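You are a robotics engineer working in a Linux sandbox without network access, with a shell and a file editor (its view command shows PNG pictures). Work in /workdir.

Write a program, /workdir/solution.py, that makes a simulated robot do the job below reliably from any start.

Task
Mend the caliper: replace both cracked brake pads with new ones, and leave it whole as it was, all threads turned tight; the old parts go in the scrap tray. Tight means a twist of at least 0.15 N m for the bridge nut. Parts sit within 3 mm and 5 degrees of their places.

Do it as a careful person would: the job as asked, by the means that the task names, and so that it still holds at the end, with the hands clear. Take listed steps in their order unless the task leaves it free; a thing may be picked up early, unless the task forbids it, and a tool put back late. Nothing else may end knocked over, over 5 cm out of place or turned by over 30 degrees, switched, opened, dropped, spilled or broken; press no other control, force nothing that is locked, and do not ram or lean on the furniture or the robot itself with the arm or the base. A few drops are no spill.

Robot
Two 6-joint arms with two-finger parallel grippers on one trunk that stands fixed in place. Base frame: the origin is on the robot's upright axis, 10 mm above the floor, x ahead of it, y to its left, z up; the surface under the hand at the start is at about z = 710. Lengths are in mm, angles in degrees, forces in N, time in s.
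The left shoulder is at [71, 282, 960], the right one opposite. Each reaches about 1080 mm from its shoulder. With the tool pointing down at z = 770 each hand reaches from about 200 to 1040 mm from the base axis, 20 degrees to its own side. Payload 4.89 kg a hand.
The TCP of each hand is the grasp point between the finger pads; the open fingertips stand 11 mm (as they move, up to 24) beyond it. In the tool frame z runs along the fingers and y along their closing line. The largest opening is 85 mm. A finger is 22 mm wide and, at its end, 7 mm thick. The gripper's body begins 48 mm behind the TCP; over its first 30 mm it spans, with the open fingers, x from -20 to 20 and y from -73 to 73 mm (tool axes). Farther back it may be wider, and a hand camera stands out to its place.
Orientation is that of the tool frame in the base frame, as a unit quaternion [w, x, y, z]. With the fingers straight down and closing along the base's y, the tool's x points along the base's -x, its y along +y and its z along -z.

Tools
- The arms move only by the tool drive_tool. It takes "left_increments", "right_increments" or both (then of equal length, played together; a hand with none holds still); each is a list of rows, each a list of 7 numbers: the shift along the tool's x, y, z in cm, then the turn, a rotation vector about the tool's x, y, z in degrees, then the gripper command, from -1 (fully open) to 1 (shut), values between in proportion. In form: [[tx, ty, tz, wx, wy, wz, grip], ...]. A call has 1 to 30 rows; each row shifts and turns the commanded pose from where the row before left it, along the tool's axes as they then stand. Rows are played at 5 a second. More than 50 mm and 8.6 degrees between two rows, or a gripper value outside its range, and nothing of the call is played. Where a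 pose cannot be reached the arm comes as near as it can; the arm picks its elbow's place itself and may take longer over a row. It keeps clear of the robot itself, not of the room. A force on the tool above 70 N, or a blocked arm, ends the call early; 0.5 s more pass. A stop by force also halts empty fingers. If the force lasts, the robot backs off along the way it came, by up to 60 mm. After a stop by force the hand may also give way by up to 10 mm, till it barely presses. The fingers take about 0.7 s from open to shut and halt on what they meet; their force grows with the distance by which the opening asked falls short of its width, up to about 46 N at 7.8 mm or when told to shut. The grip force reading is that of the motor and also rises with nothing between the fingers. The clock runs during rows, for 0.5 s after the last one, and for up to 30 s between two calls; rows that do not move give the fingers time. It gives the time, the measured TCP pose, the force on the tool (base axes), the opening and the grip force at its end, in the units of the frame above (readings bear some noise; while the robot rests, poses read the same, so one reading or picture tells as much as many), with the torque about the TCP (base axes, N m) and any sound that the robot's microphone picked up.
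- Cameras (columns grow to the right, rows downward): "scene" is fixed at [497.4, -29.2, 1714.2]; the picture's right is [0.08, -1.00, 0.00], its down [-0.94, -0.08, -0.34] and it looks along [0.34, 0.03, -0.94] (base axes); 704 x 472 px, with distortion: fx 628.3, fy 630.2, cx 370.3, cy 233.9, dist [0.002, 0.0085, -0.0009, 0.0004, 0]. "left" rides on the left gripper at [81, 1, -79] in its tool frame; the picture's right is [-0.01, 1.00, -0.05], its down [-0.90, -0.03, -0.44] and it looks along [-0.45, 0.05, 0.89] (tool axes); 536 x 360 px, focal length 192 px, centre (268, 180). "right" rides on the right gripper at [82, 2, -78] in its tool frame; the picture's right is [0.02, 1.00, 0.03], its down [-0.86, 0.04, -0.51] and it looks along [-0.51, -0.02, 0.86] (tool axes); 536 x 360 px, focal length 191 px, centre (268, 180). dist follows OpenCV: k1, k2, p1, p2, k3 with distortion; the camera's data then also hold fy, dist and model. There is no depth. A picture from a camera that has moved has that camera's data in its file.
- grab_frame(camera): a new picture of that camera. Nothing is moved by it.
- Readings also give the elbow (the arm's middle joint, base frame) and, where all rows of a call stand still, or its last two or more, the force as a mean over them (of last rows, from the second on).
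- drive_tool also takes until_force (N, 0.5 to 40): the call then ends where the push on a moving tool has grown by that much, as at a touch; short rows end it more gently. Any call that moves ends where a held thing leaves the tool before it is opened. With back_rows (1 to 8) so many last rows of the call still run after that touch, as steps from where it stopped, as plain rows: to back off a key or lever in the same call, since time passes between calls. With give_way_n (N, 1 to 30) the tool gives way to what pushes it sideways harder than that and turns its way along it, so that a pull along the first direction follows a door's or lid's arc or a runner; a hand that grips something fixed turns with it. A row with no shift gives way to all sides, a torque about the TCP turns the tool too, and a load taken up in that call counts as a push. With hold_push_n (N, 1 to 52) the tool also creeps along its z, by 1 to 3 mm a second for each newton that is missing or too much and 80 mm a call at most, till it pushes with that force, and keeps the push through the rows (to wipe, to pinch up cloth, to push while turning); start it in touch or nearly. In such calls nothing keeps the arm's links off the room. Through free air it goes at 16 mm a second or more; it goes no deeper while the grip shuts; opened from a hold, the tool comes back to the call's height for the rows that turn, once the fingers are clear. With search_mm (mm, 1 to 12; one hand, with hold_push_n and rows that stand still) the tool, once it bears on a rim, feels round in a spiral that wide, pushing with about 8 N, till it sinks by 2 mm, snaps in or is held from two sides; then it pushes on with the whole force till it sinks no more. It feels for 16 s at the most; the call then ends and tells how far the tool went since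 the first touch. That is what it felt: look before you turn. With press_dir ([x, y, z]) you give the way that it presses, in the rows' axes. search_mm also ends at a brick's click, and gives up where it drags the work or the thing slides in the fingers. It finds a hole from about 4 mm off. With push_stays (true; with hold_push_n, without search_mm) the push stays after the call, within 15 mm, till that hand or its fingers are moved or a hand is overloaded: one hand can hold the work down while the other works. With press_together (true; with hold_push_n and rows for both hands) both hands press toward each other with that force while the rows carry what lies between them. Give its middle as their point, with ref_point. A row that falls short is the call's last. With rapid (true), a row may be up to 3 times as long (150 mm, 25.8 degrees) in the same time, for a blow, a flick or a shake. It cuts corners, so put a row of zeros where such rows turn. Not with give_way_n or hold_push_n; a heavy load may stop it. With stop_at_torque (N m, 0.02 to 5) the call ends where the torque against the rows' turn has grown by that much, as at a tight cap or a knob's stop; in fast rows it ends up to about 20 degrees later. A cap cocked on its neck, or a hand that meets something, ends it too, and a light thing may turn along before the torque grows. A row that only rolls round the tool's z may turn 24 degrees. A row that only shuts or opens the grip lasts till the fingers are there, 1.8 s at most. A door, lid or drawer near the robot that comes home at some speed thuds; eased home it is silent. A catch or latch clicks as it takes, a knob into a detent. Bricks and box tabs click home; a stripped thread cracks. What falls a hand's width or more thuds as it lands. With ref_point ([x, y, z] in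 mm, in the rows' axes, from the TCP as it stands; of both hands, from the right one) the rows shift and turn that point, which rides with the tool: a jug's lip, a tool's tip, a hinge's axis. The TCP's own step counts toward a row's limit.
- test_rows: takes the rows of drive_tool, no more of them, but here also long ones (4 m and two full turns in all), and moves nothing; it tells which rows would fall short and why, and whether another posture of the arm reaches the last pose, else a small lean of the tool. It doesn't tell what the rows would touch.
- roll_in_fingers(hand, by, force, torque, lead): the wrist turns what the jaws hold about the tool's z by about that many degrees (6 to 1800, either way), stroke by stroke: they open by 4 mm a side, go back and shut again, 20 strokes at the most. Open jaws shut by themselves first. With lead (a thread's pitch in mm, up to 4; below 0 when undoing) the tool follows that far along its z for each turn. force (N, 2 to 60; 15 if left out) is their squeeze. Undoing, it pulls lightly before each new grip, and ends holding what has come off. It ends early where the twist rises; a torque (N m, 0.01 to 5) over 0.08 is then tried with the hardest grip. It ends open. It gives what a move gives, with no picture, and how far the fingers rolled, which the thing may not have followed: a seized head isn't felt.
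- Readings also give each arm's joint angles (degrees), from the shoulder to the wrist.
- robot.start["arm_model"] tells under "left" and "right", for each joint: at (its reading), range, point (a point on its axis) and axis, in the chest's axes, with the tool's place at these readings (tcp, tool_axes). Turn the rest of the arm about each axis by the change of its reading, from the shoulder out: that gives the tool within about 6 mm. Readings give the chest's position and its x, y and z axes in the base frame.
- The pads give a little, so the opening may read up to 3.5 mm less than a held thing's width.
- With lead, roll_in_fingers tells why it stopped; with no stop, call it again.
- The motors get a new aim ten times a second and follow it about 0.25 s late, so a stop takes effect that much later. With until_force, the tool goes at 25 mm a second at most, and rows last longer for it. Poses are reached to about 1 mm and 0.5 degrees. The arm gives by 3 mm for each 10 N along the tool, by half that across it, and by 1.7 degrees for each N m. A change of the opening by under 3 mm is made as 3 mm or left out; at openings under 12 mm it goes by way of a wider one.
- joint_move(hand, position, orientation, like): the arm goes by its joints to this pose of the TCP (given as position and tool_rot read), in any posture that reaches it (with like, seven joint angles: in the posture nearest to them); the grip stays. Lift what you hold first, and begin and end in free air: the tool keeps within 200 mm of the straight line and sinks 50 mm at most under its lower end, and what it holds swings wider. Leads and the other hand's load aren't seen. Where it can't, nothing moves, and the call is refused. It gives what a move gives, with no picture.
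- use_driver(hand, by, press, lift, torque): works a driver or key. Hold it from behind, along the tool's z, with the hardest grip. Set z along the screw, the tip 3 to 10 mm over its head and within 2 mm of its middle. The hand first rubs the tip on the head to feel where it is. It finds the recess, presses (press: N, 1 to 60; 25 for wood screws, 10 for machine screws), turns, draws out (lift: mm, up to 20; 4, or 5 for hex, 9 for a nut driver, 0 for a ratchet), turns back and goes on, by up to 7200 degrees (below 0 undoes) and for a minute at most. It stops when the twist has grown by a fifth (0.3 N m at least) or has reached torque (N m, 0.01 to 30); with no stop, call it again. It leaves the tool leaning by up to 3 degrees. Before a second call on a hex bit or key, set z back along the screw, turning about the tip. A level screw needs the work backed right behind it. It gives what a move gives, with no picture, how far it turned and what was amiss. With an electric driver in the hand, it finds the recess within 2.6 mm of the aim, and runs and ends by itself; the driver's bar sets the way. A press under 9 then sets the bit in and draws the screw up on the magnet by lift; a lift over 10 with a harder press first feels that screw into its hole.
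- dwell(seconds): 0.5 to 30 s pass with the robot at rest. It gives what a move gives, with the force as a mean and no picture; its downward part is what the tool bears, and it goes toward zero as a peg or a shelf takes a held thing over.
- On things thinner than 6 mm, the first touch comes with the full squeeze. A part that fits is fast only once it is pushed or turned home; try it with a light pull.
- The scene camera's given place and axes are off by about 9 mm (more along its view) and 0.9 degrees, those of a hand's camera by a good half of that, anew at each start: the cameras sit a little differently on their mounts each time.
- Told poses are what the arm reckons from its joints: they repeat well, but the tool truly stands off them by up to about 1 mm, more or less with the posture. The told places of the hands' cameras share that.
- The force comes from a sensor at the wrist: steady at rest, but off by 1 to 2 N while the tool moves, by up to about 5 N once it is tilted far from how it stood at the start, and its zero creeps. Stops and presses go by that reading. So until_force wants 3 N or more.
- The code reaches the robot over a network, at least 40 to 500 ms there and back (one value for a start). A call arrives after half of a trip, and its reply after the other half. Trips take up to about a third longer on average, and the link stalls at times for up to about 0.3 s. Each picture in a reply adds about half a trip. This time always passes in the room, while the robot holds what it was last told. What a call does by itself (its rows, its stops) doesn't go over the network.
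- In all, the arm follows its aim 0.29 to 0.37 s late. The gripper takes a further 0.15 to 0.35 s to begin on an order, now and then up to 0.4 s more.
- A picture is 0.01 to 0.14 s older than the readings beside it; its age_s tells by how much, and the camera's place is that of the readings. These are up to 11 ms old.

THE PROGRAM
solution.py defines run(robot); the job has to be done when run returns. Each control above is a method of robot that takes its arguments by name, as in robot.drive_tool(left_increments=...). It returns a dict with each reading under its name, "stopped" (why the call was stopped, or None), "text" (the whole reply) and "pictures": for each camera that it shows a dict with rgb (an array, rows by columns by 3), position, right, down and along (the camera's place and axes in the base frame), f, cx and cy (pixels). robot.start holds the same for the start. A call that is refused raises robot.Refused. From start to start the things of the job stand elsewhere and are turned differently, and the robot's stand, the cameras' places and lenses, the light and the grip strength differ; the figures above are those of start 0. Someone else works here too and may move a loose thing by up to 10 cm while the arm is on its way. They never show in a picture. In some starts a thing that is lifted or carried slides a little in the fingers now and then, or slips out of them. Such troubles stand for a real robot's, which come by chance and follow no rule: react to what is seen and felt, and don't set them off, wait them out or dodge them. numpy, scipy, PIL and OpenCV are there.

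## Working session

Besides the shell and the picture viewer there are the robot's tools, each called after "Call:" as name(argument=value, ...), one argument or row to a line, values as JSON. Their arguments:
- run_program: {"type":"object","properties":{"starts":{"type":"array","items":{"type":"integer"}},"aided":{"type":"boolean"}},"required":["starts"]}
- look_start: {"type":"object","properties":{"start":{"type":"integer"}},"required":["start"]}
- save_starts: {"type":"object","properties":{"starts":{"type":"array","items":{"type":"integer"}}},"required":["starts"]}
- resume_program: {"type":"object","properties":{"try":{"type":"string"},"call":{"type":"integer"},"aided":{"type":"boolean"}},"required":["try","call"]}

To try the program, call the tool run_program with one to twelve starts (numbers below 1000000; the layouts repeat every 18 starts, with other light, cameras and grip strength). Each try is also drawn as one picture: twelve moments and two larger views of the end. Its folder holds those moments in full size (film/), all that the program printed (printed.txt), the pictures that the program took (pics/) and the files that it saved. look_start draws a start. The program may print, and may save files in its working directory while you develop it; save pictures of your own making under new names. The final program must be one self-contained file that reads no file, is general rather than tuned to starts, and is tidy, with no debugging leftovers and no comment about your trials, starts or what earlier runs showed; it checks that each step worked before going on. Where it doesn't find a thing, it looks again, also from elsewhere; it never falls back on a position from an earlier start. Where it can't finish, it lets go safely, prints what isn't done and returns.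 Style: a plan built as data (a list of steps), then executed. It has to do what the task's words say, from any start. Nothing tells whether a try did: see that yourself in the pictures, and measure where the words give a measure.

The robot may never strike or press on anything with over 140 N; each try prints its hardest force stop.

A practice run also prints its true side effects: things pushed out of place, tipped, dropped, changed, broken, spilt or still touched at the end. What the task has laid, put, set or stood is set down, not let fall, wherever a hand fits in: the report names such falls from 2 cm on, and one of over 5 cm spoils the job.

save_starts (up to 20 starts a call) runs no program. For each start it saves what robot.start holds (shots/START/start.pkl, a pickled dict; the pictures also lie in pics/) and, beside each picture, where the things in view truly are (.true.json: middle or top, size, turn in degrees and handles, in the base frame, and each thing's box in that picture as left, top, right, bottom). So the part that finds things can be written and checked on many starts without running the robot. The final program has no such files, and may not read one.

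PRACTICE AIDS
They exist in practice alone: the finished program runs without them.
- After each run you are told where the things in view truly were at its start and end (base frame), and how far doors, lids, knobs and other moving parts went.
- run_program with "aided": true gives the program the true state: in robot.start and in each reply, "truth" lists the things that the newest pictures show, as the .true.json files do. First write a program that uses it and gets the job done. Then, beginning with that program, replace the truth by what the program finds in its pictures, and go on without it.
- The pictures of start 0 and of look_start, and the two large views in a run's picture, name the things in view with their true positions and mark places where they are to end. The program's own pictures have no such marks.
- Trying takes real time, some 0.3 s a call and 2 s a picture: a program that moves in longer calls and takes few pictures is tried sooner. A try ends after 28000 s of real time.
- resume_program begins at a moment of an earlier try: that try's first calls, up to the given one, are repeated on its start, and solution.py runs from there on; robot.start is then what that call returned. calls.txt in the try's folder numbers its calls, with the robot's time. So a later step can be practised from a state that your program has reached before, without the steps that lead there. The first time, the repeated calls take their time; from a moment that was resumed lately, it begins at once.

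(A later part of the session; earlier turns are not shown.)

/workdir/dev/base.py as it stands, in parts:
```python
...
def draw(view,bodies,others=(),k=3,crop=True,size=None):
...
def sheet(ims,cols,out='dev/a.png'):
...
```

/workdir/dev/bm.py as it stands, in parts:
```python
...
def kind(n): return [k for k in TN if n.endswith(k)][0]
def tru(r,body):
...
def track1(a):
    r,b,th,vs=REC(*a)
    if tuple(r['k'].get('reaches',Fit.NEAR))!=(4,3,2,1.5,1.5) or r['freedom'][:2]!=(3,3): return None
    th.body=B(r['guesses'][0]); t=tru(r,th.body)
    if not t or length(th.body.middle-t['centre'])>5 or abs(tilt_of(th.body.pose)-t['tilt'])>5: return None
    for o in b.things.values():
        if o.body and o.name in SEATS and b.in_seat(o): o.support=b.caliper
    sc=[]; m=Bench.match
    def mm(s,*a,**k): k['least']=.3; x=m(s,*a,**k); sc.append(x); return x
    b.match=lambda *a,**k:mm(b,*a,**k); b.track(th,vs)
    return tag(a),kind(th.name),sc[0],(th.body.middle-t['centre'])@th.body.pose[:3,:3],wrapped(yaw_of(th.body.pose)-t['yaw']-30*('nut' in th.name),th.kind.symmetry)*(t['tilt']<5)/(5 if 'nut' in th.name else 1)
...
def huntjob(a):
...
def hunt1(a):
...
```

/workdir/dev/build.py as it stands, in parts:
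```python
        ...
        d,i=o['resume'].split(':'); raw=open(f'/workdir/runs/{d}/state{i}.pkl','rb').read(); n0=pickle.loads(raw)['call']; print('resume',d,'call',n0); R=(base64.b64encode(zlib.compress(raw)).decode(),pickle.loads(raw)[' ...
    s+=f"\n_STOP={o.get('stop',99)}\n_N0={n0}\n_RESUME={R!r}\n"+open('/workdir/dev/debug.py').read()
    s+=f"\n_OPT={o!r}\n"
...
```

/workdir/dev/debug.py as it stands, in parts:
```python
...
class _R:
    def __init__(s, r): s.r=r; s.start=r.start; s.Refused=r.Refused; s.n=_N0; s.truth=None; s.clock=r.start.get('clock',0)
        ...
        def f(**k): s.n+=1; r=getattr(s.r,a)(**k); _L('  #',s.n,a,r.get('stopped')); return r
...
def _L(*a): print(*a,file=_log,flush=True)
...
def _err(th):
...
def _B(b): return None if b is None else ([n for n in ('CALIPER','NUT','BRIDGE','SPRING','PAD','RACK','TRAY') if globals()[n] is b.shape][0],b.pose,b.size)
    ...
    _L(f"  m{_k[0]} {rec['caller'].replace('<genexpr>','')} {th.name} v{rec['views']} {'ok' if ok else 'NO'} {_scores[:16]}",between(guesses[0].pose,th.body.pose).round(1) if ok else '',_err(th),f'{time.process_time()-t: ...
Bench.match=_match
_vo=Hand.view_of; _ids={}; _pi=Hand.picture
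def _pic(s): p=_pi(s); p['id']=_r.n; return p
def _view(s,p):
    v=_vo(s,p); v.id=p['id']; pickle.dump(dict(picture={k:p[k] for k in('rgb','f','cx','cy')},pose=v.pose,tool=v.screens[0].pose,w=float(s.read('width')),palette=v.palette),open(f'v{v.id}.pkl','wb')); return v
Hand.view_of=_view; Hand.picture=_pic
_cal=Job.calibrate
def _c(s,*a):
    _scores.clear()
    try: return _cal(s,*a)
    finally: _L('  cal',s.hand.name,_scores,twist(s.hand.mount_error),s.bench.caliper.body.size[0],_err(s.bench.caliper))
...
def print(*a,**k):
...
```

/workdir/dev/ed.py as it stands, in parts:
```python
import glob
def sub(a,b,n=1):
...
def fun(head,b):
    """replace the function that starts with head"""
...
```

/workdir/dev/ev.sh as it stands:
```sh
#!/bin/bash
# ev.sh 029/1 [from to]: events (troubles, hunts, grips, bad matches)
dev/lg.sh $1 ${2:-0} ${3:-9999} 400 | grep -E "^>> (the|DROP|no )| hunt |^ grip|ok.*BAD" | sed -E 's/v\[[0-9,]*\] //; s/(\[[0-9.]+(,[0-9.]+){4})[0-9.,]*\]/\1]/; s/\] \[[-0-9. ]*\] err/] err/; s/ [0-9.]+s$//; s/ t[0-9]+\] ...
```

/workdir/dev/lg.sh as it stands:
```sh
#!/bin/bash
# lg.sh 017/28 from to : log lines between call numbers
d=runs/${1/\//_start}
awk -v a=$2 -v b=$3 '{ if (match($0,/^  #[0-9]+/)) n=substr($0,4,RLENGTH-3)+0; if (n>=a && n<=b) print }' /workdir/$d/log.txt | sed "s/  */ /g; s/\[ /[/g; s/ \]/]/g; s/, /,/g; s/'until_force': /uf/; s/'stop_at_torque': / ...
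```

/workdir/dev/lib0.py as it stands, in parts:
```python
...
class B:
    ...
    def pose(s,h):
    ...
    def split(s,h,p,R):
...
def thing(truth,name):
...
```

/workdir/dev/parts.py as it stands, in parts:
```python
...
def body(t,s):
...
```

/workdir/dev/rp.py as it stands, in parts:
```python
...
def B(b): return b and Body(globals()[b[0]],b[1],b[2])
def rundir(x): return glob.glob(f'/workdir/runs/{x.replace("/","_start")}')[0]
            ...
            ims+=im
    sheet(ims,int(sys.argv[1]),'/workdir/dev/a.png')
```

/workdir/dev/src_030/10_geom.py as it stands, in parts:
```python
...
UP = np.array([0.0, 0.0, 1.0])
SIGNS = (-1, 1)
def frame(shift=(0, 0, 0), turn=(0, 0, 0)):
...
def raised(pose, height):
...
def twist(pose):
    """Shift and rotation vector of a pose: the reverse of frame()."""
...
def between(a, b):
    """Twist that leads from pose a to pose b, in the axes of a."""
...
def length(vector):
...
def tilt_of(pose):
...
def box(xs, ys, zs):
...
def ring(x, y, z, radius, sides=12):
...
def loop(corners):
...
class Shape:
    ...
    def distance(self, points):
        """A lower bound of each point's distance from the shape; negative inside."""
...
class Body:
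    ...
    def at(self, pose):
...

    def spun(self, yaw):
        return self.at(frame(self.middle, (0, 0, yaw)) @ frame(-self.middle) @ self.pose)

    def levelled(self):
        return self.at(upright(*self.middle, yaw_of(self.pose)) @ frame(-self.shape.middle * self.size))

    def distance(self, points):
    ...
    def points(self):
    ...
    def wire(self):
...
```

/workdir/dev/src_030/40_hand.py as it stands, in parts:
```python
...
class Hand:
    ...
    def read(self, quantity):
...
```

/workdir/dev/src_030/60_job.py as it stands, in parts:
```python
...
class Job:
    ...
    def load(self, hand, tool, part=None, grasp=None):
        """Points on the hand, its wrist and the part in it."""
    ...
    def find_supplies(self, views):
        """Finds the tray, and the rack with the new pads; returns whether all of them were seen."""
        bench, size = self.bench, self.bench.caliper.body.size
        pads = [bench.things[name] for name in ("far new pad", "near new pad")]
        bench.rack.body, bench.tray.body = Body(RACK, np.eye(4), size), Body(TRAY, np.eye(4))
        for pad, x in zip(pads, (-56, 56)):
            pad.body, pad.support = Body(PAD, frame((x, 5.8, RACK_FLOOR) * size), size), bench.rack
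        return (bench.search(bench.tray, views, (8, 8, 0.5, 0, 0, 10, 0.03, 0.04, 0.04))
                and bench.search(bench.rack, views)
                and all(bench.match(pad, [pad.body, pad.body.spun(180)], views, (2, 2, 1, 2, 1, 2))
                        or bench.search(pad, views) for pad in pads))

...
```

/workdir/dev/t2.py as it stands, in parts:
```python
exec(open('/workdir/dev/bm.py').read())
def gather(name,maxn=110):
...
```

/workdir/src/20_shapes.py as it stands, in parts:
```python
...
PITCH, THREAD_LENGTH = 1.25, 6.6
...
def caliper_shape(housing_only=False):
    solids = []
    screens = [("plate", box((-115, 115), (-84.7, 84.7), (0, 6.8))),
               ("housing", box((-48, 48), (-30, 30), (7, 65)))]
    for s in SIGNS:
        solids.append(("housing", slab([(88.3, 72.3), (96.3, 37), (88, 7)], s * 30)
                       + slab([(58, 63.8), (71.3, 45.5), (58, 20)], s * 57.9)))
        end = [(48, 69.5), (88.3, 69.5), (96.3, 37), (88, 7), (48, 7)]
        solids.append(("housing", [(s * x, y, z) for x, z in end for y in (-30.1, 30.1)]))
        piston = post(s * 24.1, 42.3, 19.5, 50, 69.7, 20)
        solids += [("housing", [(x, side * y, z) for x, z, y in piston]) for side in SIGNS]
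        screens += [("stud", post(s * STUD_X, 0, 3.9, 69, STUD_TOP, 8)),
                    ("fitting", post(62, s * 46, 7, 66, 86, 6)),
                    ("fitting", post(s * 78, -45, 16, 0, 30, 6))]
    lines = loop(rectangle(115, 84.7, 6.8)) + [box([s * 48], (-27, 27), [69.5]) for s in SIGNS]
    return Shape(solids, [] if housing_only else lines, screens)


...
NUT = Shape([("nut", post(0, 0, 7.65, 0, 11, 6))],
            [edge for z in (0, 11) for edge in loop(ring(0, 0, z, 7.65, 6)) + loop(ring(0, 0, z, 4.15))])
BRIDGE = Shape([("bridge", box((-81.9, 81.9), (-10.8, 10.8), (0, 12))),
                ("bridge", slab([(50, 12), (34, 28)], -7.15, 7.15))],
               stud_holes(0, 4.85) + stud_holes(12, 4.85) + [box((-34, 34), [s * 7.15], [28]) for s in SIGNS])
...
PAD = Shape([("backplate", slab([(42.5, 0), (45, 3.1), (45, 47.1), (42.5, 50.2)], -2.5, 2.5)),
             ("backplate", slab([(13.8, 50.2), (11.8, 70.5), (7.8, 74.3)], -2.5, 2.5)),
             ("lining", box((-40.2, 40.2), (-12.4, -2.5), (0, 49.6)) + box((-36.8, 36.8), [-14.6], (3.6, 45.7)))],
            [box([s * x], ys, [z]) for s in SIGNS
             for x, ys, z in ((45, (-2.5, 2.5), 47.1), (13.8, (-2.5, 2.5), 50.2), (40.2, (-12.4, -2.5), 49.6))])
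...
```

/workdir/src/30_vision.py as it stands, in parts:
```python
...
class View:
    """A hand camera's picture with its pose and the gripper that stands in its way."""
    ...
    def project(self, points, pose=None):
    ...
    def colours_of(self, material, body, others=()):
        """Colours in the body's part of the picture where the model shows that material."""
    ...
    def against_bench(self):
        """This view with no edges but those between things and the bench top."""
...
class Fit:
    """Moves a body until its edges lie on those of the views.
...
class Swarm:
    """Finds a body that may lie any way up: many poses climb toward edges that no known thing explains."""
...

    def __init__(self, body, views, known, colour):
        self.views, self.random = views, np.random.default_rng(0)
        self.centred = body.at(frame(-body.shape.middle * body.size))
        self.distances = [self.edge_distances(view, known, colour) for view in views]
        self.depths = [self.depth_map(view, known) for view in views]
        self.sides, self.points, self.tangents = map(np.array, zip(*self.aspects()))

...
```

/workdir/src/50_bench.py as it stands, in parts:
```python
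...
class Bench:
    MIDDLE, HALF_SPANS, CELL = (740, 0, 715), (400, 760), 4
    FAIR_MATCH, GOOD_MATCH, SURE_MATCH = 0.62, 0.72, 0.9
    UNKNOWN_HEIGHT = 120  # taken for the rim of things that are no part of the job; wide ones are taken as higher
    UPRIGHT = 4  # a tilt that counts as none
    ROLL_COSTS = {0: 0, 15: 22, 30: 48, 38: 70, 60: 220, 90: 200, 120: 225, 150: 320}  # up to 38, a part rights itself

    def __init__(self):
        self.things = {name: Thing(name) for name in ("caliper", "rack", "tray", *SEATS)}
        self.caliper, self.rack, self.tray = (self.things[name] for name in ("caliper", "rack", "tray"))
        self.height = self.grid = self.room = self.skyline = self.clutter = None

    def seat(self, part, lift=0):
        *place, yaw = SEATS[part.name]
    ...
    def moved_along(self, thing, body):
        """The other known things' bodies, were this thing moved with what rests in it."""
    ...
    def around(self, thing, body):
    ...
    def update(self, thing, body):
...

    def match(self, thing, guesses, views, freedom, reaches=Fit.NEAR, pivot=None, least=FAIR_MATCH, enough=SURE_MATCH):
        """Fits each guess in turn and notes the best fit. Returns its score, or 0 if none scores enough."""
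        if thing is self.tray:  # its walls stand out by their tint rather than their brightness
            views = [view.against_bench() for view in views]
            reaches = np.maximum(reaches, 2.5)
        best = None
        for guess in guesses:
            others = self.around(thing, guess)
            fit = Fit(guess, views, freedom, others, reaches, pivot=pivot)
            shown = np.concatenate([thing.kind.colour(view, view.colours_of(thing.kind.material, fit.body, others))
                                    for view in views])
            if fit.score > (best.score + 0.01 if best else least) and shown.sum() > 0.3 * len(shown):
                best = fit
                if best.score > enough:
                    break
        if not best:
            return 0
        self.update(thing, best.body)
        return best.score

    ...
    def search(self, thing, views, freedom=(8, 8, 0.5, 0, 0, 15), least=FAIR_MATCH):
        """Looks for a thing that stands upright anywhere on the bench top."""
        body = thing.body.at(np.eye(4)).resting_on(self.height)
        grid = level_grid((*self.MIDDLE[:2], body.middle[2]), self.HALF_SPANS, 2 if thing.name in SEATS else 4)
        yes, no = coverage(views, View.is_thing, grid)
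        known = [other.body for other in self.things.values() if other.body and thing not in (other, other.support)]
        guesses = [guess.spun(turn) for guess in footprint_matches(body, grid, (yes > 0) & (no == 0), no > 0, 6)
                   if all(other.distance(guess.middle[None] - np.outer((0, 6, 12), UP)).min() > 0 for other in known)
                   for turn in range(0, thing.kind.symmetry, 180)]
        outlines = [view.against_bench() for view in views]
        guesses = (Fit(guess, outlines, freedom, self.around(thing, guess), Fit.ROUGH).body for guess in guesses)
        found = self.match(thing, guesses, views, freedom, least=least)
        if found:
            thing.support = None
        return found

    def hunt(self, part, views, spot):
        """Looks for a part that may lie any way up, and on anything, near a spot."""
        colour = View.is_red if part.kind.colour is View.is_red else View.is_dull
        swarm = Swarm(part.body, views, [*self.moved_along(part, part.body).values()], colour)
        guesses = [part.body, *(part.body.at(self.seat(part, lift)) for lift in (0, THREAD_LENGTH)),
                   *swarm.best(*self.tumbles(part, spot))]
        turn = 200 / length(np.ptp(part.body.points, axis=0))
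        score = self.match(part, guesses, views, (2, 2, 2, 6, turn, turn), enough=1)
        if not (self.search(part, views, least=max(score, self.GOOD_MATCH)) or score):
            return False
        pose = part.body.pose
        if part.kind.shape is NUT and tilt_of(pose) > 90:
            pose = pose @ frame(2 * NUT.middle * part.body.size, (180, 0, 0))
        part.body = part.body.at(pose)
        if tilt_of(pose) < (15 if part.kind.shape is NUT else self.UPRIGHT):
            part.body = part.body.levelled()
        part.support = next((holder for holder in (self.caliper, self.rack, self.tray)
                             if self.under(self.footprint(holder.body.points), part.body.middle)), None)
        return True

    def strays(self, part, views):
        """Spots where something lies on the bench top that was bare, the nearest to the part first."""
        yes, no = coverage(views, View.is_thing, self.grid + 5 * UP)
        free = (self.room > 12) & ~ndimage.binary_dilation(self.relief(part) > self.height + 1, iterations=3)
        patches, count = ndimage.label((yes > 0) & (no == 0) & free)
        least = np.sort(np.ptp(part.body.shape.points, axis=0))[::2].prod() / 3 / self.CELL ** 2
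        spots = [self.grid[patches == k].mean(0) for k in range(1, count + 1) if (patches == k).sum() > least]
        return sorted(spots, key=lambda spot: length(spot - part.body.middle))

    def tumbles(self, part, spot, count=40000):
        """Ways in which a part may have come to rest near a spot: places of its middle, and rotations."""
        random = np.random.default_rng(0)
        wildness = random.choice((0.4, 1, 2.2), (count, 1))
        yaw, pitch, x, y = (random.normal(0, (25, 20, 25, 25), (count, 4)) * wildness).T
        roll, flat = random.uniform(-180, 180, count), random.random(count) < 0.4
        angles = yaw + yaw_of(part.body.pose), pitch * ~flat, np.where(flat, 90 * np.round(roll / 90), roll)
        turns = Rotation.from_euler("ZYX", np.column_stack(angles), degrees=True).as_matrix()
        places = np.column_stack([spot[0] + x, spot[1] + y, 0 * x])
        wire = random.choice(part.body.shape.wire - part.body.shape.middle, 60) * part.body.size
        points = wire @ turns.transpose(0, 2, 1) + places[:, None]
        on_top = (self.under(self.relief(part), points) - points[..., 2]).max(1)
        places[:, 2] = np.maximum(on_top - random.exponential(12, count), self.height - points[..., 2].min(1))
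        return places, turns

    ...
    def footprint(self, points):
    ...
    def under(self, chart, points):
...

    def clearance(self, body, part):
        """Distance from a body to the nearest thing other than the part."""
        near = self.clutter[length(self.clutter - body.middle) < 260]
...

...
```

```bash
cd /workdir && cat dev/hunts.txt | cut -c5- | sed 's/ ok//; s/, 0.0\]/]/; s/ [0-9]*s$//; s/tilt //' | paste - - | column -t -s$'\t'; dev/ev.sh 029/11 480 | head -12; dev/ev.sh 029/8 | head -12; cat > dev/hv.py <<'E'
# hv.py cols size 029/1:16,22 : hunt views with the replayed result and the true middles
exec(open('/workdir/dev/bm.py').read()); ims=[]
for a in sys.argv[3:]:
    x,ks=a.split(':'); d=rundir(x)
    for k in ks.split(','):
        r,job,b,th,vs=huntjob((d,k)); body=th.body.at(pickle.load(open(f'{d}/h{k}.pkl','rb'))[1]) if os.path.exists(f'{d}/h{k}.pkl') else B(r['result']); t=tru(r,body)
        for v in vs:
            im=draw(v,[body],b.around(th,body),k=4,crop=False); c=v.project(np.array([t['centre'],body.middle]))*4; cv2.circle(im,c[0].astype(int),5,(0,255,255),-1)
            h=int(max(length(np.ptp(v.project(body.points),axis=0))*2.4+50,abs(c[0]-c[1]).max()/2+90)); m=np.clip(c.mean(0),0,im.shape[1::-1]).astype(int); h=min(h,1000); im=cv2.copyMakeBorder(im,h,h,h,h,0)[m[1]:m[1]+2*h,m[0]:m[0]+2*h]
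            im=cv2.resize(im,(int(sys.argv[2]),)*2,interpolation=cv2.INTER_AREA); cv2.putText(im,x+':'+k,(3,14),0,.5,(0,255,255)); ims.append(im)
sheet(ims,int(sys.argv[1]),'/workdir/dev/a.png')
E
python dev/hv.py 6 300 029/1:16,22,66 029/10:28 029/7:36 029/8:25
```

```text
>> DROP left nut 0/13 [#486]
 m126 hunt left nut ok [0.5,0.26,0.24,0.7,0.76] err [-1.3 -0.8 1.8] yaw 3.8 tilt 159.3/0
 m146 hunt right nut ok [0.0,0.09,0.32,0.64,0.79] err [22.5 -384.2 -75.2] yaw 9.6 tilt 125.0/0 BAD
>> the right nut is out of reach [#578]
 m148 hunt right nut ok [0.57,0.0,0.0,0.82,0.87] err [19.9 -401.4 -75.6] yaw -3.4 tilt 89.3/0 BAD
>> the right nut is out of reach [#588]
 m150 hunt right nut ok [0.83,0.0,0.0,0.83,0.85] err [19.9 -399.4 -79.1] yaw -10.1 tilt 86.3/0 BAD
 grip right w10 c11 lean 24 effort 65 roll 86->90
 m153 right nut ok [0.78,0.71,1.0] err [19.8 -398.1 -79.2] yaw -5.1 tilt 86.2/0 BAD
 m154 right nut ok [0.89,0.85,0.88] err [19.4 -398.6 -78.9] yaw -6.9 tilt 86.3/0 BAD
 m155 right nut ok [0.76,0.77,0.75] err [19.1 -398.5 -78.6] yaw -6.6 tilt 86.3/0 BAD
>> the fingers meet something beside the right nut [#605]
>> DROP left nut 16/25 [#96]
 m9 hunt left nut ok [0.11,0.39,0.26,0.96,0.96] err [0.2 0.4 -0.2] yaw 2.1 tilt 179.4/0
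>> DROP right nut 12/24 [#161]
 m15 hunt right nut ok [0.21,0.34,0.32,0.74,0.7] err [1.1 0.4 0.6] yaw -18.2 tilt 94.7/90
 grip right w11 c11 lean 10 effort 48 roll 85->90
 m20 hunt right nut ok [0.77,0.35,0.29,0.61,0.68] err [0.9 0.3 -0] yaw -29.9 tilt 88.6/90
 grip left w15 c11 lean 6 effort 17 roll 89->38
 m25 hunt right nut ok [0.79,0.42,0.26,0.75,0.73] err [84.5 -82.5 -4.6] yaw 2.9 tilt 114.6/90 BAD
>> the right nut is out of reach [#194]
 m27 hunt right nut ok [0.61,0.33,0.36,0.7,0.87] err [86.2 -100.1 -2.8] yaw 11.9 tilt 73.5/90 BAD
 grip right w15 c11 lean 11 effort 76 roll 74->30
 m30 right nut ok [0.59,0.68,0.77] err [85 -99.2 -3.1] yaw 18.2 tilt 73.5/90 BADbash: column: command not found
```

View /workdir/dev/a.png

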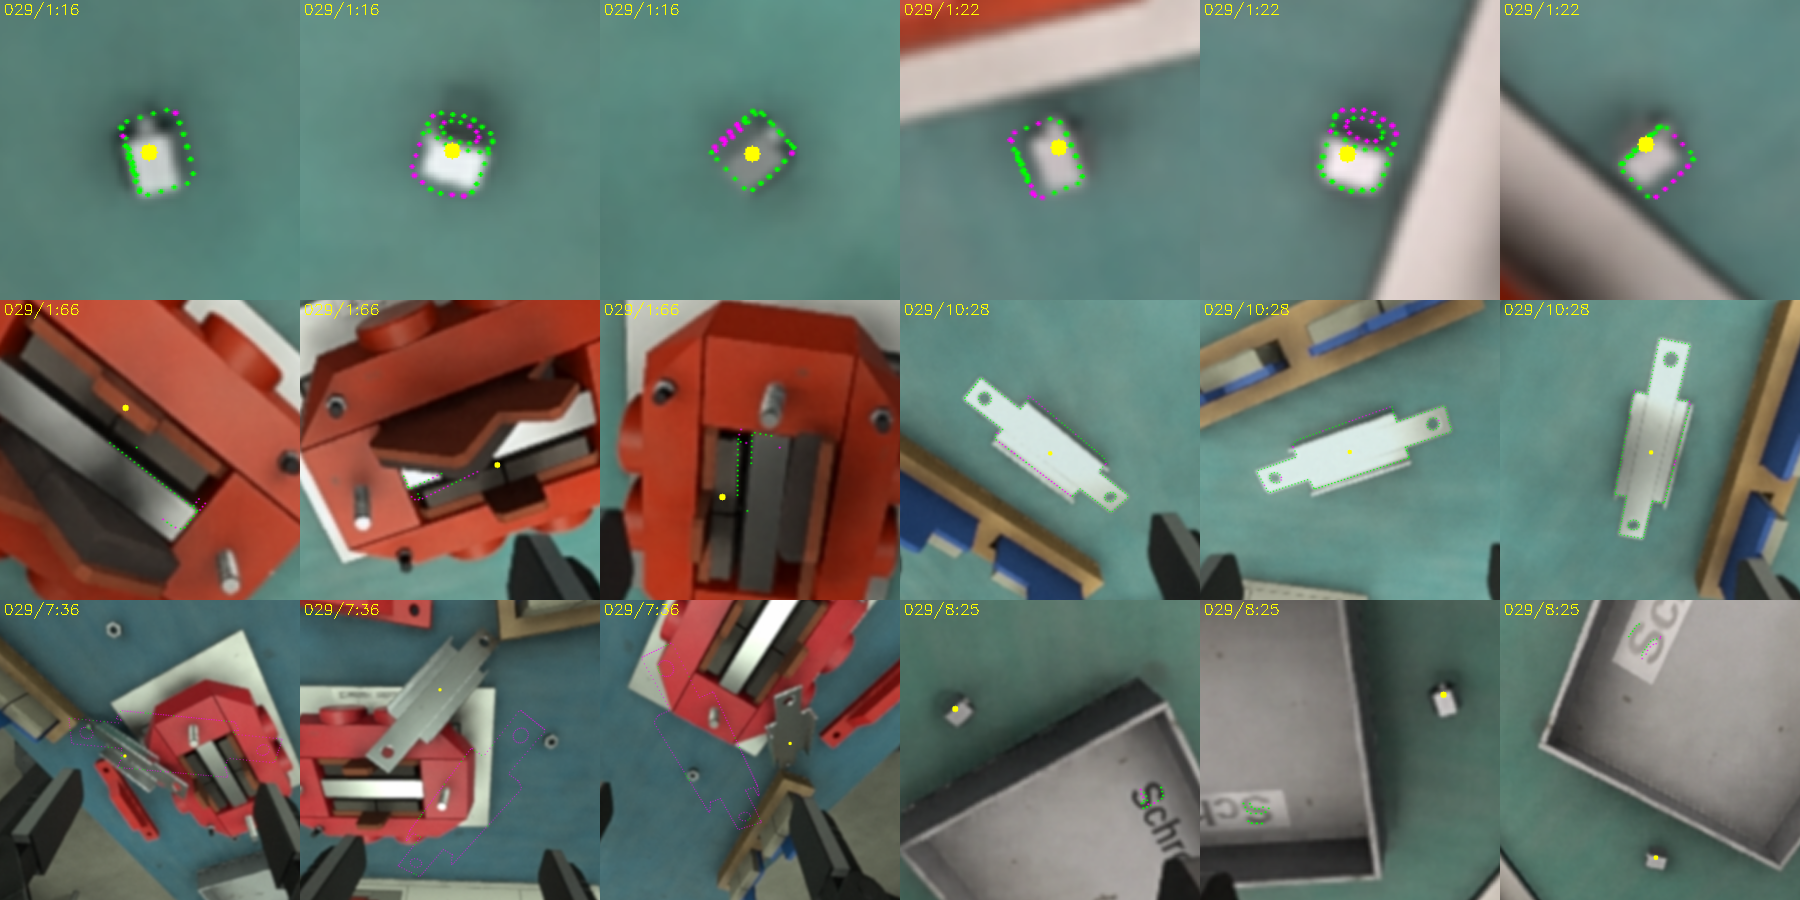

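```bash
cd /workdir && python - <<'E'
exec(open('/workdir/dev/ed.py').read())
sub('''               ("housing", box((-48, 48), (-30, 30), (7, 65)))]''','''               ("housing", box((-48, 48), (-30, 30), (7, 17.8))), ("disc", box((-48, 48), (-10.5, 10.5), (7, 66)))]''')
sub('''            [edge for z in (0, 11) for edge in loop(ring(0, 0, z, 7.65, 6)) + loop(ring(0, 0, z, 4.15))])''',
'''            [edge for z in (0, 11) for edge in loop(ring(0, 0, z, 7.65, 6)) + loop(ring(0, 0, z, 4.15))]
            + [*zip(ring(0, 0, 0, 7.65, 6), ring(0, 0, 11, 7.65, 6))])''')
fun('def levelled(self)','''
    def settled(self):
        """This body turned onto the face of its hull that is nearest to level."""
        normals = ConvexHull(self.points).equations[:, :3]
        axis = np.cross(normals[normals[:, 2].argmin()], -UP)
        return self.turned(axis / (length(axis) + 1e-12) * np.degrees(np.arcsin(length(axis))))
''')
fun('def spun(self','''
    def turned(self, turn):
        return self.at(frame(self.middle, turn) @ frame(-self.middle) @ self.pose)
''')
sub('guess.spun(turn)','guess.turned(turn * UP)'); sub('pad.body.spun(180)','pad.body.turned(180 * UP)')
sub('part.body = part.body.levelled()\n            self.find','part.body = part.body.settled()\n            self.find')
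fun('def match(self','''
    def fitted(self, thing, guess, views, freedom, **options):
        """Fits a guess to the views; it scores nothing where the thing's colour is missing."""
        others = self.around(thing, guess)
        fit = Fit(guess, views, freedom, others, **options)
        shown = np.concatenate([thing.kind.colour(view, view.colours_of(thing.kind.material, fit.body, others))
                                for view in views])
        fit.score *= shown.sum() > 0.3 * len(shown)
        return fit

    def match(self, thing, guesses, views, freedom, reaches=Fit.NEAR, pivot=None, least=FAIR_MATCH):
        """Fits each guess in turn and notes the best fit. Returns its score, or 0 if none scores enough."""
        if thing is self.tray:  # its walls stand out by their tint rather than their brightness
            views = [view.against_bench() for view in views]
            reaches = np.maximum(reaches, 2.5)
        best = None
        for guess in guesses:
            fit = self.fitted(thing, guess, views, freedom, reaches=reaches, pivot=pivot)
            if fit.score > (best.score + 0.01 if best else least):
                best = fit
                if best.score > self.SURE_MATCH:
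                    break
        if not best:
            return 0
        self.update(thing, best.body)
        return best.score
''')
fun('def hunt(self','''
    def hunt(self, part, views, spot):
        """Looks for a part that may lie any way up, and on anything, near a spot."""
        colour = View.is_red if part.kind.colour is View.is_red else View.is_dull
        swarm = Swarm(part.body, views, [*self.moved_along(part, part.body).values()], colour, self.random)
        guesses = [part.body, *(part.body.at(self.seat(part, lift)) for lift in (0, THREAD_LENGTH)),
                   *swarm.best(*self.tumbles(part, spot))]
        relief, turn = self.relief(part), 200 / length(np.ptp(part.body.points, axis=0))
        choices = []
        for guess in guesses:
            loose = self.fitted(part, guess, views, (2, 2, 2, 6, turn, turn))
            choices.append((self.doubt(part, loose, spot, relief) + turn / 100, loose))
            body = loose.body.settled()
            drop = np.min(body.wire[:, 2] - self.under(relief, body.wire))
            body = body.at(raised(body.pose, -drop * (abs(drop) < 5)))
            level = self.fitted(part, body, views, (2, 2, 0.1 if abs(drop) < 5 else 2, 0, 0, turn),
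                                pivot=frame(body.middle))
            choices.append((self.doubt(part, level, spot, relief) - 0.02, level))
        doubt, best = min(choices, key=cost_of)
        if doubt > 1 - self.FAIR_MATCH:
            return False
        part.body = best.body
        if part.kind.shape is NUT and tilt_of(part.body.pose) > 91:
            part.body = part.body.turned(180 * part.body.pose[:3, 0])
        part.support = next((holder for holder in (self.caliper, self.rack, self.tray)
                             if self.under(self.footprint(holder.body.points), part.body.middle)), None)
        return True

    def doubt(self, part, fit, spot, relief):
        """Grows as a fit scores low, floats, sinks into things or lies far off; less on the once bare bench top."""
        body = fit.body
        gap = min(body.points[:, 2].min() - self.height, self.gap(body, part))
        bare = self.under((self.room > 8) & (relief < self.height + 1), body.wire).mean()
        return 1 - fit.score + max(0, abs(gap) - 2) / 15 + max(0, length((body.middle - spot)[:2]) - 50) / 1000 - bare / 10
''')
fun('def clearance(self','''
    def gap(self, body, part):
        """Distance from a body to the nearest known thing other than the part."""
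        return min((min(body.distance(other.wire).min(), other.distance(body.points).min())
                    for other in self.around(part, body)), default=np.inf)

    def clearance(self, body, part):
        """The same, but with unknown things too, and a margin around these."""
        near = self.clutter[length(self.clutter - body.middle) < 260]
        return min(self.gap(body, part), body.distance(near).min() - 15 if len(near) else np.inf)
''')
sub('def __init__(self, body, views, known, colour):\n        self.views, self.random = views, np.random.default_rng(0)','def __init__(self, body, views, known, colour, random):\n        self.views, self.random = views, random')
sub('        random = np.random.default_rng(0)\n        wildness','        random = self.random\n        wildness')
sub('self.skyline = self.clutter = None\n','self.skyline = self.clutter = None\n        self.random = np.random.default_rng(0)\n')
sub('count=40000','count=120000')
s=open('dev/debug.py').read()
s=s.replace("Bench.match=_match\n",'''Bench.match=_match
_h=Bench.hunt; _d=Bench.doubt; _ds=[]
def _doubt(s,p,f,*a): x=_d(s,p,f,*a); _ds.append((round(float(x),2),round(float(f.score),2))); return x
def _hunt(s,th,views,spot):
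    _ds.clear(); _k[0]+=1; t=time.process_time(); g=th.body
    rec=dict(name=th.name,spot=spot,guesses=[_B(g)],views=[v.id for v in views],things={n:_B(x.body) for n,x in s.things.items()},truth=_r.truth)
    ok=_h(s,th,views,spot); rec.update(ok=ok,result=_B(th.body),caller='hunt'); pickle.dump(rec,open(f'm{_k[0]}.pkl','wb'))
    _L(f"  m{_k[0]} hunt {th.name} v{rec['views']} {'ok' if ok else 'NO'} {list(min(_ds))}",between(g.pose,th.body.pose).round(1),_err(th),th.support and th.support.name,f'{time.process_time()-t:.1f}s'); return ok
Bench.hunt=_hunt; Bench.doubt=_doubt
''')
open('dev/debug.py','w').write(s)
s=open('dev/bm.py').read()
s=s.replace('''sc=[]; m=Bench.match
    def mm(s,*a,**k): x=m(s,*a,**k); sc.append(round(float(x),2)); return x
    b.match=lambda *a,**k:mm(b,*a,**k); ok=b.hunt(th,vs,r['spot'])''','''C=[]
    def dd(p,f,*a): x=Bench.doubt(b,p,f,*a); C.append((round(float(x),2),round(float(f.score),2),f.body.middle)); return x
    b.doubt=dd; ok=b.hunt(th,vs,r['spot']); C.sort(key=cost_of); sc=[C[0][:2]]+[c[0] for c in C if length(c[2]-C[0][2])>6][:1]''')
open('dev/bm.py','w').write(s)
E
python dev/bm.py track 028,030 | grep -E "^(nut|old|new|cal)"; time python dev/bm.py hunt 028,029,030; cut -c5- dev/hunts.txt | sed 's/ ok//; s/ [0-9]*s$//; s/tilt //; s/, /,/g' | awk '{print $1,$(NF-4),$(NF-2)}' | paste - - - -
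```

```text
nut      n320 rms [0.6  0.54 0.86 0.52] p95 [1.2 1.1 1.6 1.2]
old pad  n88 rms [0.62 0.46 0.8  0.31] p95 [1.1 0.9 1.5 0.5]
new pad  n141 rms [0.67 0.38 1.14 0.31] p95 [1.3 0.7 2.3 0.5]
caliper  n336 rms [0.55 0.48 0.59 0.27] p95 [1.  1.  1.2 0.4]
nut [0.84 0.94] [('030/53:m181', 0.75), ('028/6:m12', 0.77), ('030/49:m101', 0.79)]
old pad [0.8 0.9] [('030/53:m43', 0.74), ('030/53:m44', 0.76), ('030/53:m42', 0.78)]
new pad [0.77 0.94] [('030/53:m96', 0.72), ('028/6:m61', 0.73), ('030/53:m116', 0.76)]
caliper [0.83 0.93] [('030/49:m109', 0.75), ('030/46:m126', 0.76), ('030/49:m110', 0.77)]
41 of 44
029/1:m66 old pad NO [(0.5, 0.77), 0.52] e91.8 tilt 9/47 off 61 7s
029/10:m42 old pad NO [(0.41, 0.78), 0.56] e150.5 tilt 17/118 off 52 7s
029/11:m146 nut NO [(0.37, 0.78), 0.39] e321.6 tilt 0/0 off 322 5s
3:m88 [(0.06,0.86),0.62] 0/0	6:m70 [(-0.05,0.95),0.29] 0/0	1:m9 [(0.14,0.85),0.65] 90/90	1:m16 [(0.02,0.88),0.67] 90/90
1:m22 [(0.11,0.79),0.38] 90/90	1:m48 [(0.09,0.81),0.29] 90/90	1:m66 [(0.5,0.77),0.52] 9/47	10:m28 [(0.05,0.85),0.45] 0/0
10:m42 [(0.41,0.78),0.56] 17/118	10:m51 [(0.1,0.9),0.45] 89/90	10:m66 [(0.2,0.94),0.25] 106/104	11:m21 [(0.04,0.96),0.34] 77/75
11:m29 [(-0.1,1.0),0.2] 0/0	11:m35 [(0.15,0.85),0.24] 0/0	11:m81 [(0.06,0.86),0.49] 0/0	11:m88 [(0.04,0.86),0.58] 0/0
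11:m101 [(0.13,0.87),0.36] 172/172	11:m108 [(-0.09,0.99),0.29] 103/104	11:m126 [(0.05,0.85),0.7] 0/0	11:m146 [(0.37,0.78),0.39] 0/0
4:m15 [(0.06,0.94)] 0/0	4:m21 [(-0.06,0.96),0.69] 0/0	4:m27 [(-0.09,0.99),0.2] 0/0	4:m76 [(-0.01,0.91),0.27] 0/0
4:m109 [(0.06,0.84),0.64] 90/90	7:m22 [(0.17,0.83),0.45] 90/90	7:m30 [(-0.06,0.96),0.25] 0/0	7:m36 [(0.28,0.71),0.56] 34/35
8:m9 [(-0.05,0.95),0.64] 0/0	8:m15 [(0.05,0.87),0.61] 90/90	8:m25 [(0.05,0.85),0.47] 90/90	38:m66 [(-0.04,0.98),0.58] 0/0
41:m78 [(0.07,0.93),0.58] 0/0	46:m93 [(0.03,0.97),0.59] 0/0	47:m15 [(-0.02,0.92),0.76] 0/0	47:m48 [(0.04,0.96),0.46] 90/90
47:m54 [(0.05,0.95),0.44] 0/0	47:m78 [(0.01,0.99),0.5] 0/0	49:m58 [(0.1,0.9),1.11] 0/0	49:m75 [(0.09,0.91),1.11] 0/0
51:m79 [(0.05,0.95),0.41] 0/0	53:m54 [(0.06,0.94),0.66] 0/0	53:m122 [(0.06,0.96),0.72] 0/0	53:m150 [(-0.06,0.96),0.31] 0/0
real	2m26.649s
user	4m30.601s
sys	0m12.177s
```

```bash
cd /workdir && cat > dev/t2.py <<'E'
exec(open('/workdir/dev/bm.py').read()); ims=[]
for x,k in (('029/1',66),('029/10',42)):
    r,job,b,th,vs=huntjob((rundir(x),k)); T=[t for t in r['truth'] if t['name']=='cracked brake pad' and t['tilt']>5][0]; print(T,r['spot'],twist(th.body.pose))
    S=Swarm(th.body,vs,[*b.moved_along(th,th.body).values()],View.is_dull,b.random)
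    for v,D in zip(vs,S.distances):
        im=np.clip(255*(v.rgb[...,::-1]/255)**.7,0,255).astype(np.uint8); c=v.project(np.array(T['centre'],float)).astype(int); h=70
        im2=im.copy(); im2[D.min(0)<.5]=(0,255,0)
        ims+=[cv2.resize(cv2.copyMakeBorder(i,h,h,h,h,0)[c[1]:c[1]+2*h,c[0]:c[0]+2*h],None,fx=2,fy=2,interpolation=0) for i in (im,im2)]
sheet(ims,6,'/workdir/dev/a.png')
E
python dev/t2.py
```

```text
Traceback (most recent call last):
  File "/workdir/dev/t2.py", line 3, in <module>
    r,job,b,th,vs=huntjob((rundir(x),k)); T=[t for t in r['truth'] if t['name']=='cracked brake pad' and t['tilt']>5][0]; print(T,r['spot'],twist(th.body.pose))
                  ~~~~~~~^^^^^^^^^^^^^^^
  File "<string>", line 56, in huntjob
  File "<string>", line 18, in tag
TypeError: can only concatenate str (not "int") to str
```

View /workdir/dev/a.png

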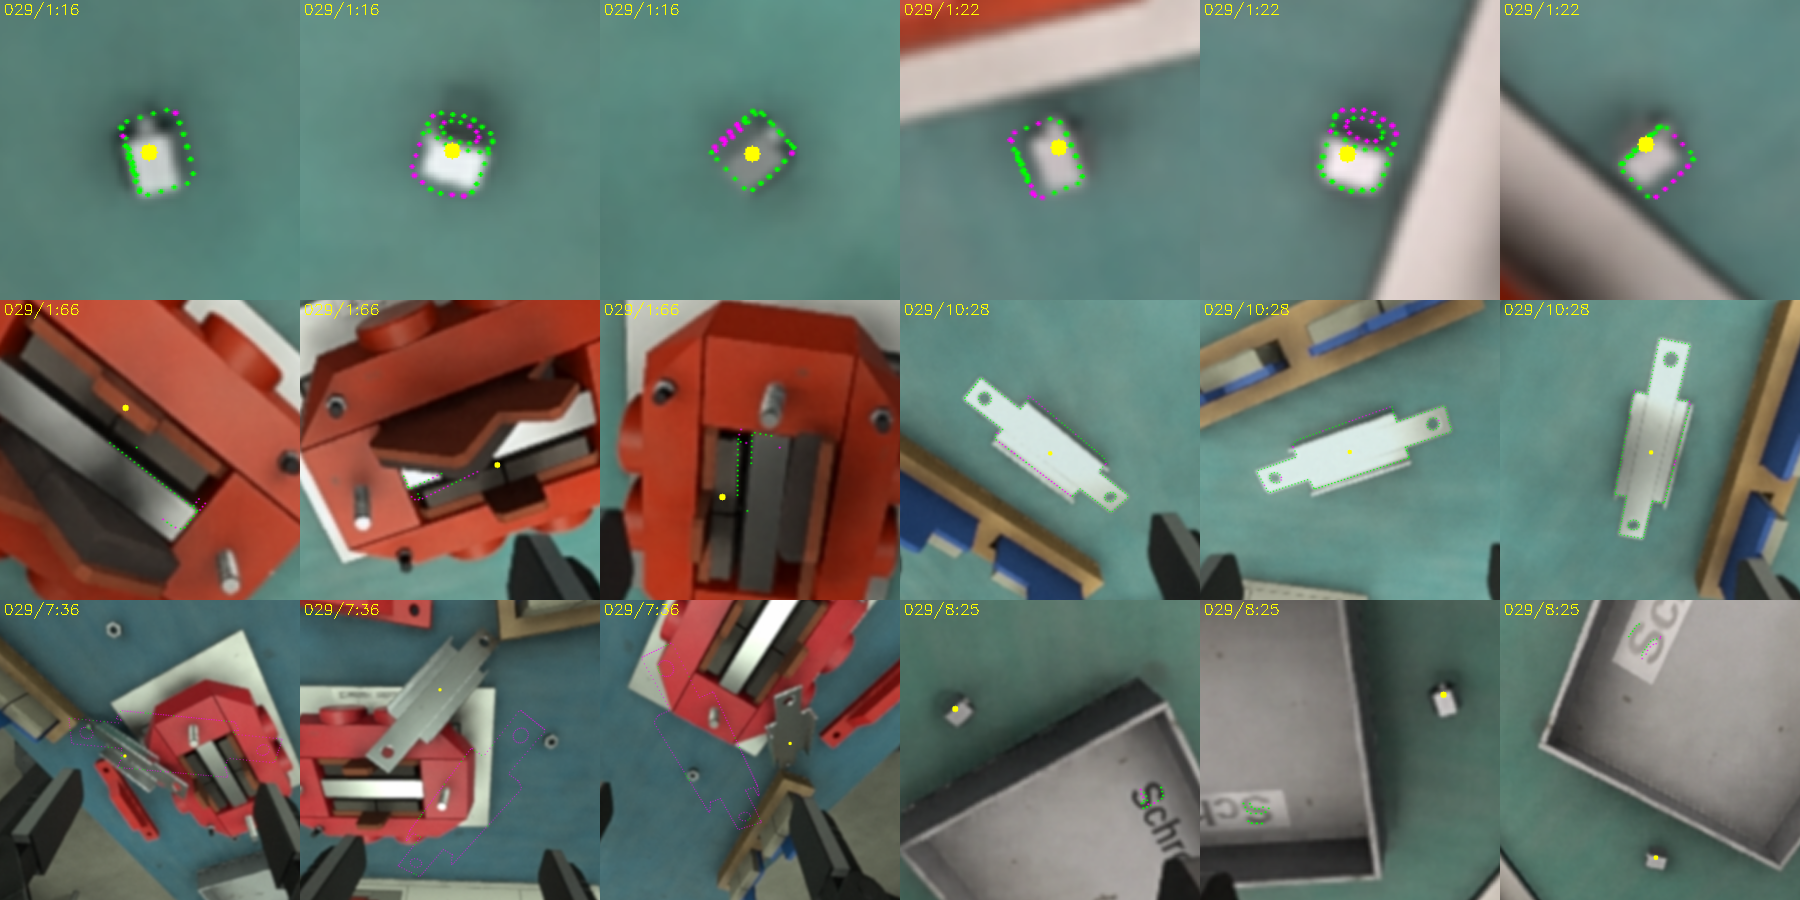

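```bash
cd /workdir && sed -i "s/('029\/1',66),('029\/10',42)/('029\/1','66'),('029\/10','42')/" dev/t2.py && rm -f dev/a.png && python dev/t2.py
```

```text
{'name': 'cracked brake pad', 'centre': [800.0, 73.0, 797.0], 'size': [85.0, 16.0, 70.0], 'yaw': 95.0, 'tilt': 47, 'foot_top_z': [741.0, 852.0], 'handles': [[794.0, 91.0, 815.0]]} [796.15  12.12 803.04] [790.28   5.   831.36  -4.88   9.1  108.68]
{'name': 'cracked brake pad', 'centre': [775.0, -69.0, 752.0], 'size': [86.0, 16.0, 70.0], 'yaw': 26.0, 'tilt': 118, 'foot_top_z': [715.0, 788.0], 'handles': [[761.0, -54.0, 735.0]]} [778.83 -16.86 736.09] [772.32 -30.21 860.77  -5.63  20.62 125.09]
```

View /workdir/dev/a.png

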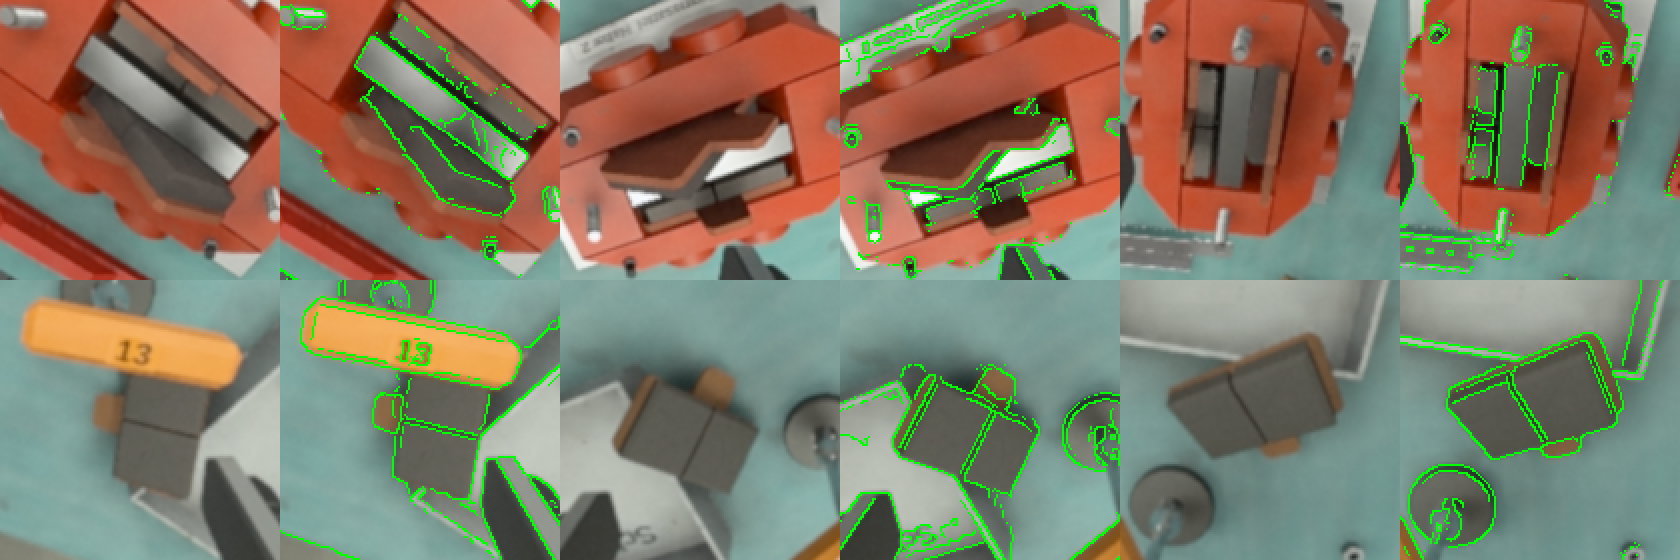

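```bash
cd /workdir && python - <<'E'
exec(open('/workdir/dev/ed.py').read())
sub('''        wildness = random.choice((0.4, 1, 2.2), (count, 1))
        yaw, pitch, x, y = (random.normal(0, (25, 20, 25, 25), (count, 4)) * wildness).T
''','''        x, y = random.normal(0, random.choice((15, 35, 60), count), (2, count))
        yaw, pitch = random.normal(0, random.choice((8, 30, 90), (2, count)))
''')
sub('''        colour = View.is_red if part.kind.colour is View.is_red else View.is_dull
''','''        colour = {BRIDGE: View.is_red, PAD: View.is_thing}.get(part.kind.shape, View.is_dull)
''')
sub('if doubt > 1 - self.FAIR_MATCH:','if doubt > self.MOST_DOUBT:')
sub('''    UNKNOWN_HEIGHT = 120''','''    MOST_DOUBT = 0.3
    UNKNOWN_HEIGHT = 120''')
sub('''[box([s * 48], (-27, 27), [69.5]) for s in SIGNS]
''','''[box([s * 48], (-27, 27), [69.5]) for s in SIGNS]
''')
E
cat > dev/t2.py <<'E'
exec(open('/workdir/dev/bm.py').read())
if len(sys.argv)>1: exec(sys.argv[1])
_hj=huntjob
def f(a):
    global huntjob
    def huntjob(x): o=_hj(x); o[2].random=np.random.default_rng(a[2]); return o
    return hunt1(a[:2])
A=[(rundir(x),k,s) for x,k in (('029/1','66'),('029/10','42'),('029/7','36'),('029/10','66')) for s in range(4)]
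R=Pool().map(f,A,1)
for i in range(0,len(R),4): print(R[i][1].split()[0],[(bool(g),s[s.index('[')+1:s.index(')')+1]) for g,s in R[i:i+4]],R[i][1][-3:])
E
python dev/t2.py
```

```text
029/1:m66 [(False, '(0.55, 0.64)'), (True, '(0.18, 0.83)'), (False, '(0.6, 0.4)'), (True, '(0.17, 0.84)')]  7s
029/10:m42 [(False, '(0.42, 0.77)'), (False, '(0.4, 0.79)'), (False, '(0.41, 0.78)'), (False, '(0.43, 0.54)')]  7s
029/7:m36 [(True, '(0.25, 0.73)'), (False, '(0.27, 0.72)'), (True, '(0.27, 0.71)'), (True, '(0.26, 0.73)')]  8s
029/10:m66 [(True, '(0.22, 0.93)'), (True, '(0.2, 0.95)'), (True, '(0.21, 0.94)'), (True, '(0.2, 0.94)')]  7s
```

```bash
cd /workdir && cat > dev/t3.py <<'E'
exec(open('/workdir/dev/bm.py').read()); ims=[]
for x,k in (('029/10','42'),('029/7','36')):
    r,job,b,th,vs=huntjob((rundir(x),k)); C=[]
    def dd(p,f,*a): x=Bench.doubt(b,p,f,*a); C.append((x,f)); return x
    b.doubt=dd; b.hunt(th,vs,r['spot']); C.sort(key=cost_of)
    for d,f in C[:3]: t=tru(r,f.body); print(round(d,2),round(f.score,2),f.body.middle-t['centre'],round(tilt_of(f.body.pose)),t['tilt'],round(b.gap(f.body,th),1),round(f.body.points[:,2].min()-b.height,1))
    ims+=[draw(v,[C[0][1].body]+([b.tray.body] if k=='42' else []),b.around(th,th.body)[:1],k=4,size=320) for v in vs]
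sheet(ims,6,'/workdir/dev/a.png')
E
python dev/t3.py
```

```text
0.42 0.77 [ 0.27  0.03 -0.67] 117 118 -5.7 -0.1
0.42 0.77 [ 0.27  0.02 -0.71] 117 118 -5.7 -0.2
0.49 0.67 [ 0.28 -5.9  -9.71] 117 118 -1.2 -5.0
0.25 0.73 [ 0.05 -0.09 -1.65] 34 35 -0.5 1.4
0.34 0.69 [-0.32 -0.56 -4.45] 36 35 -0.1 -2.6
0.41 0.57 [-1.34 -0.52  1.04] 43 35 -1.3 0.6
```

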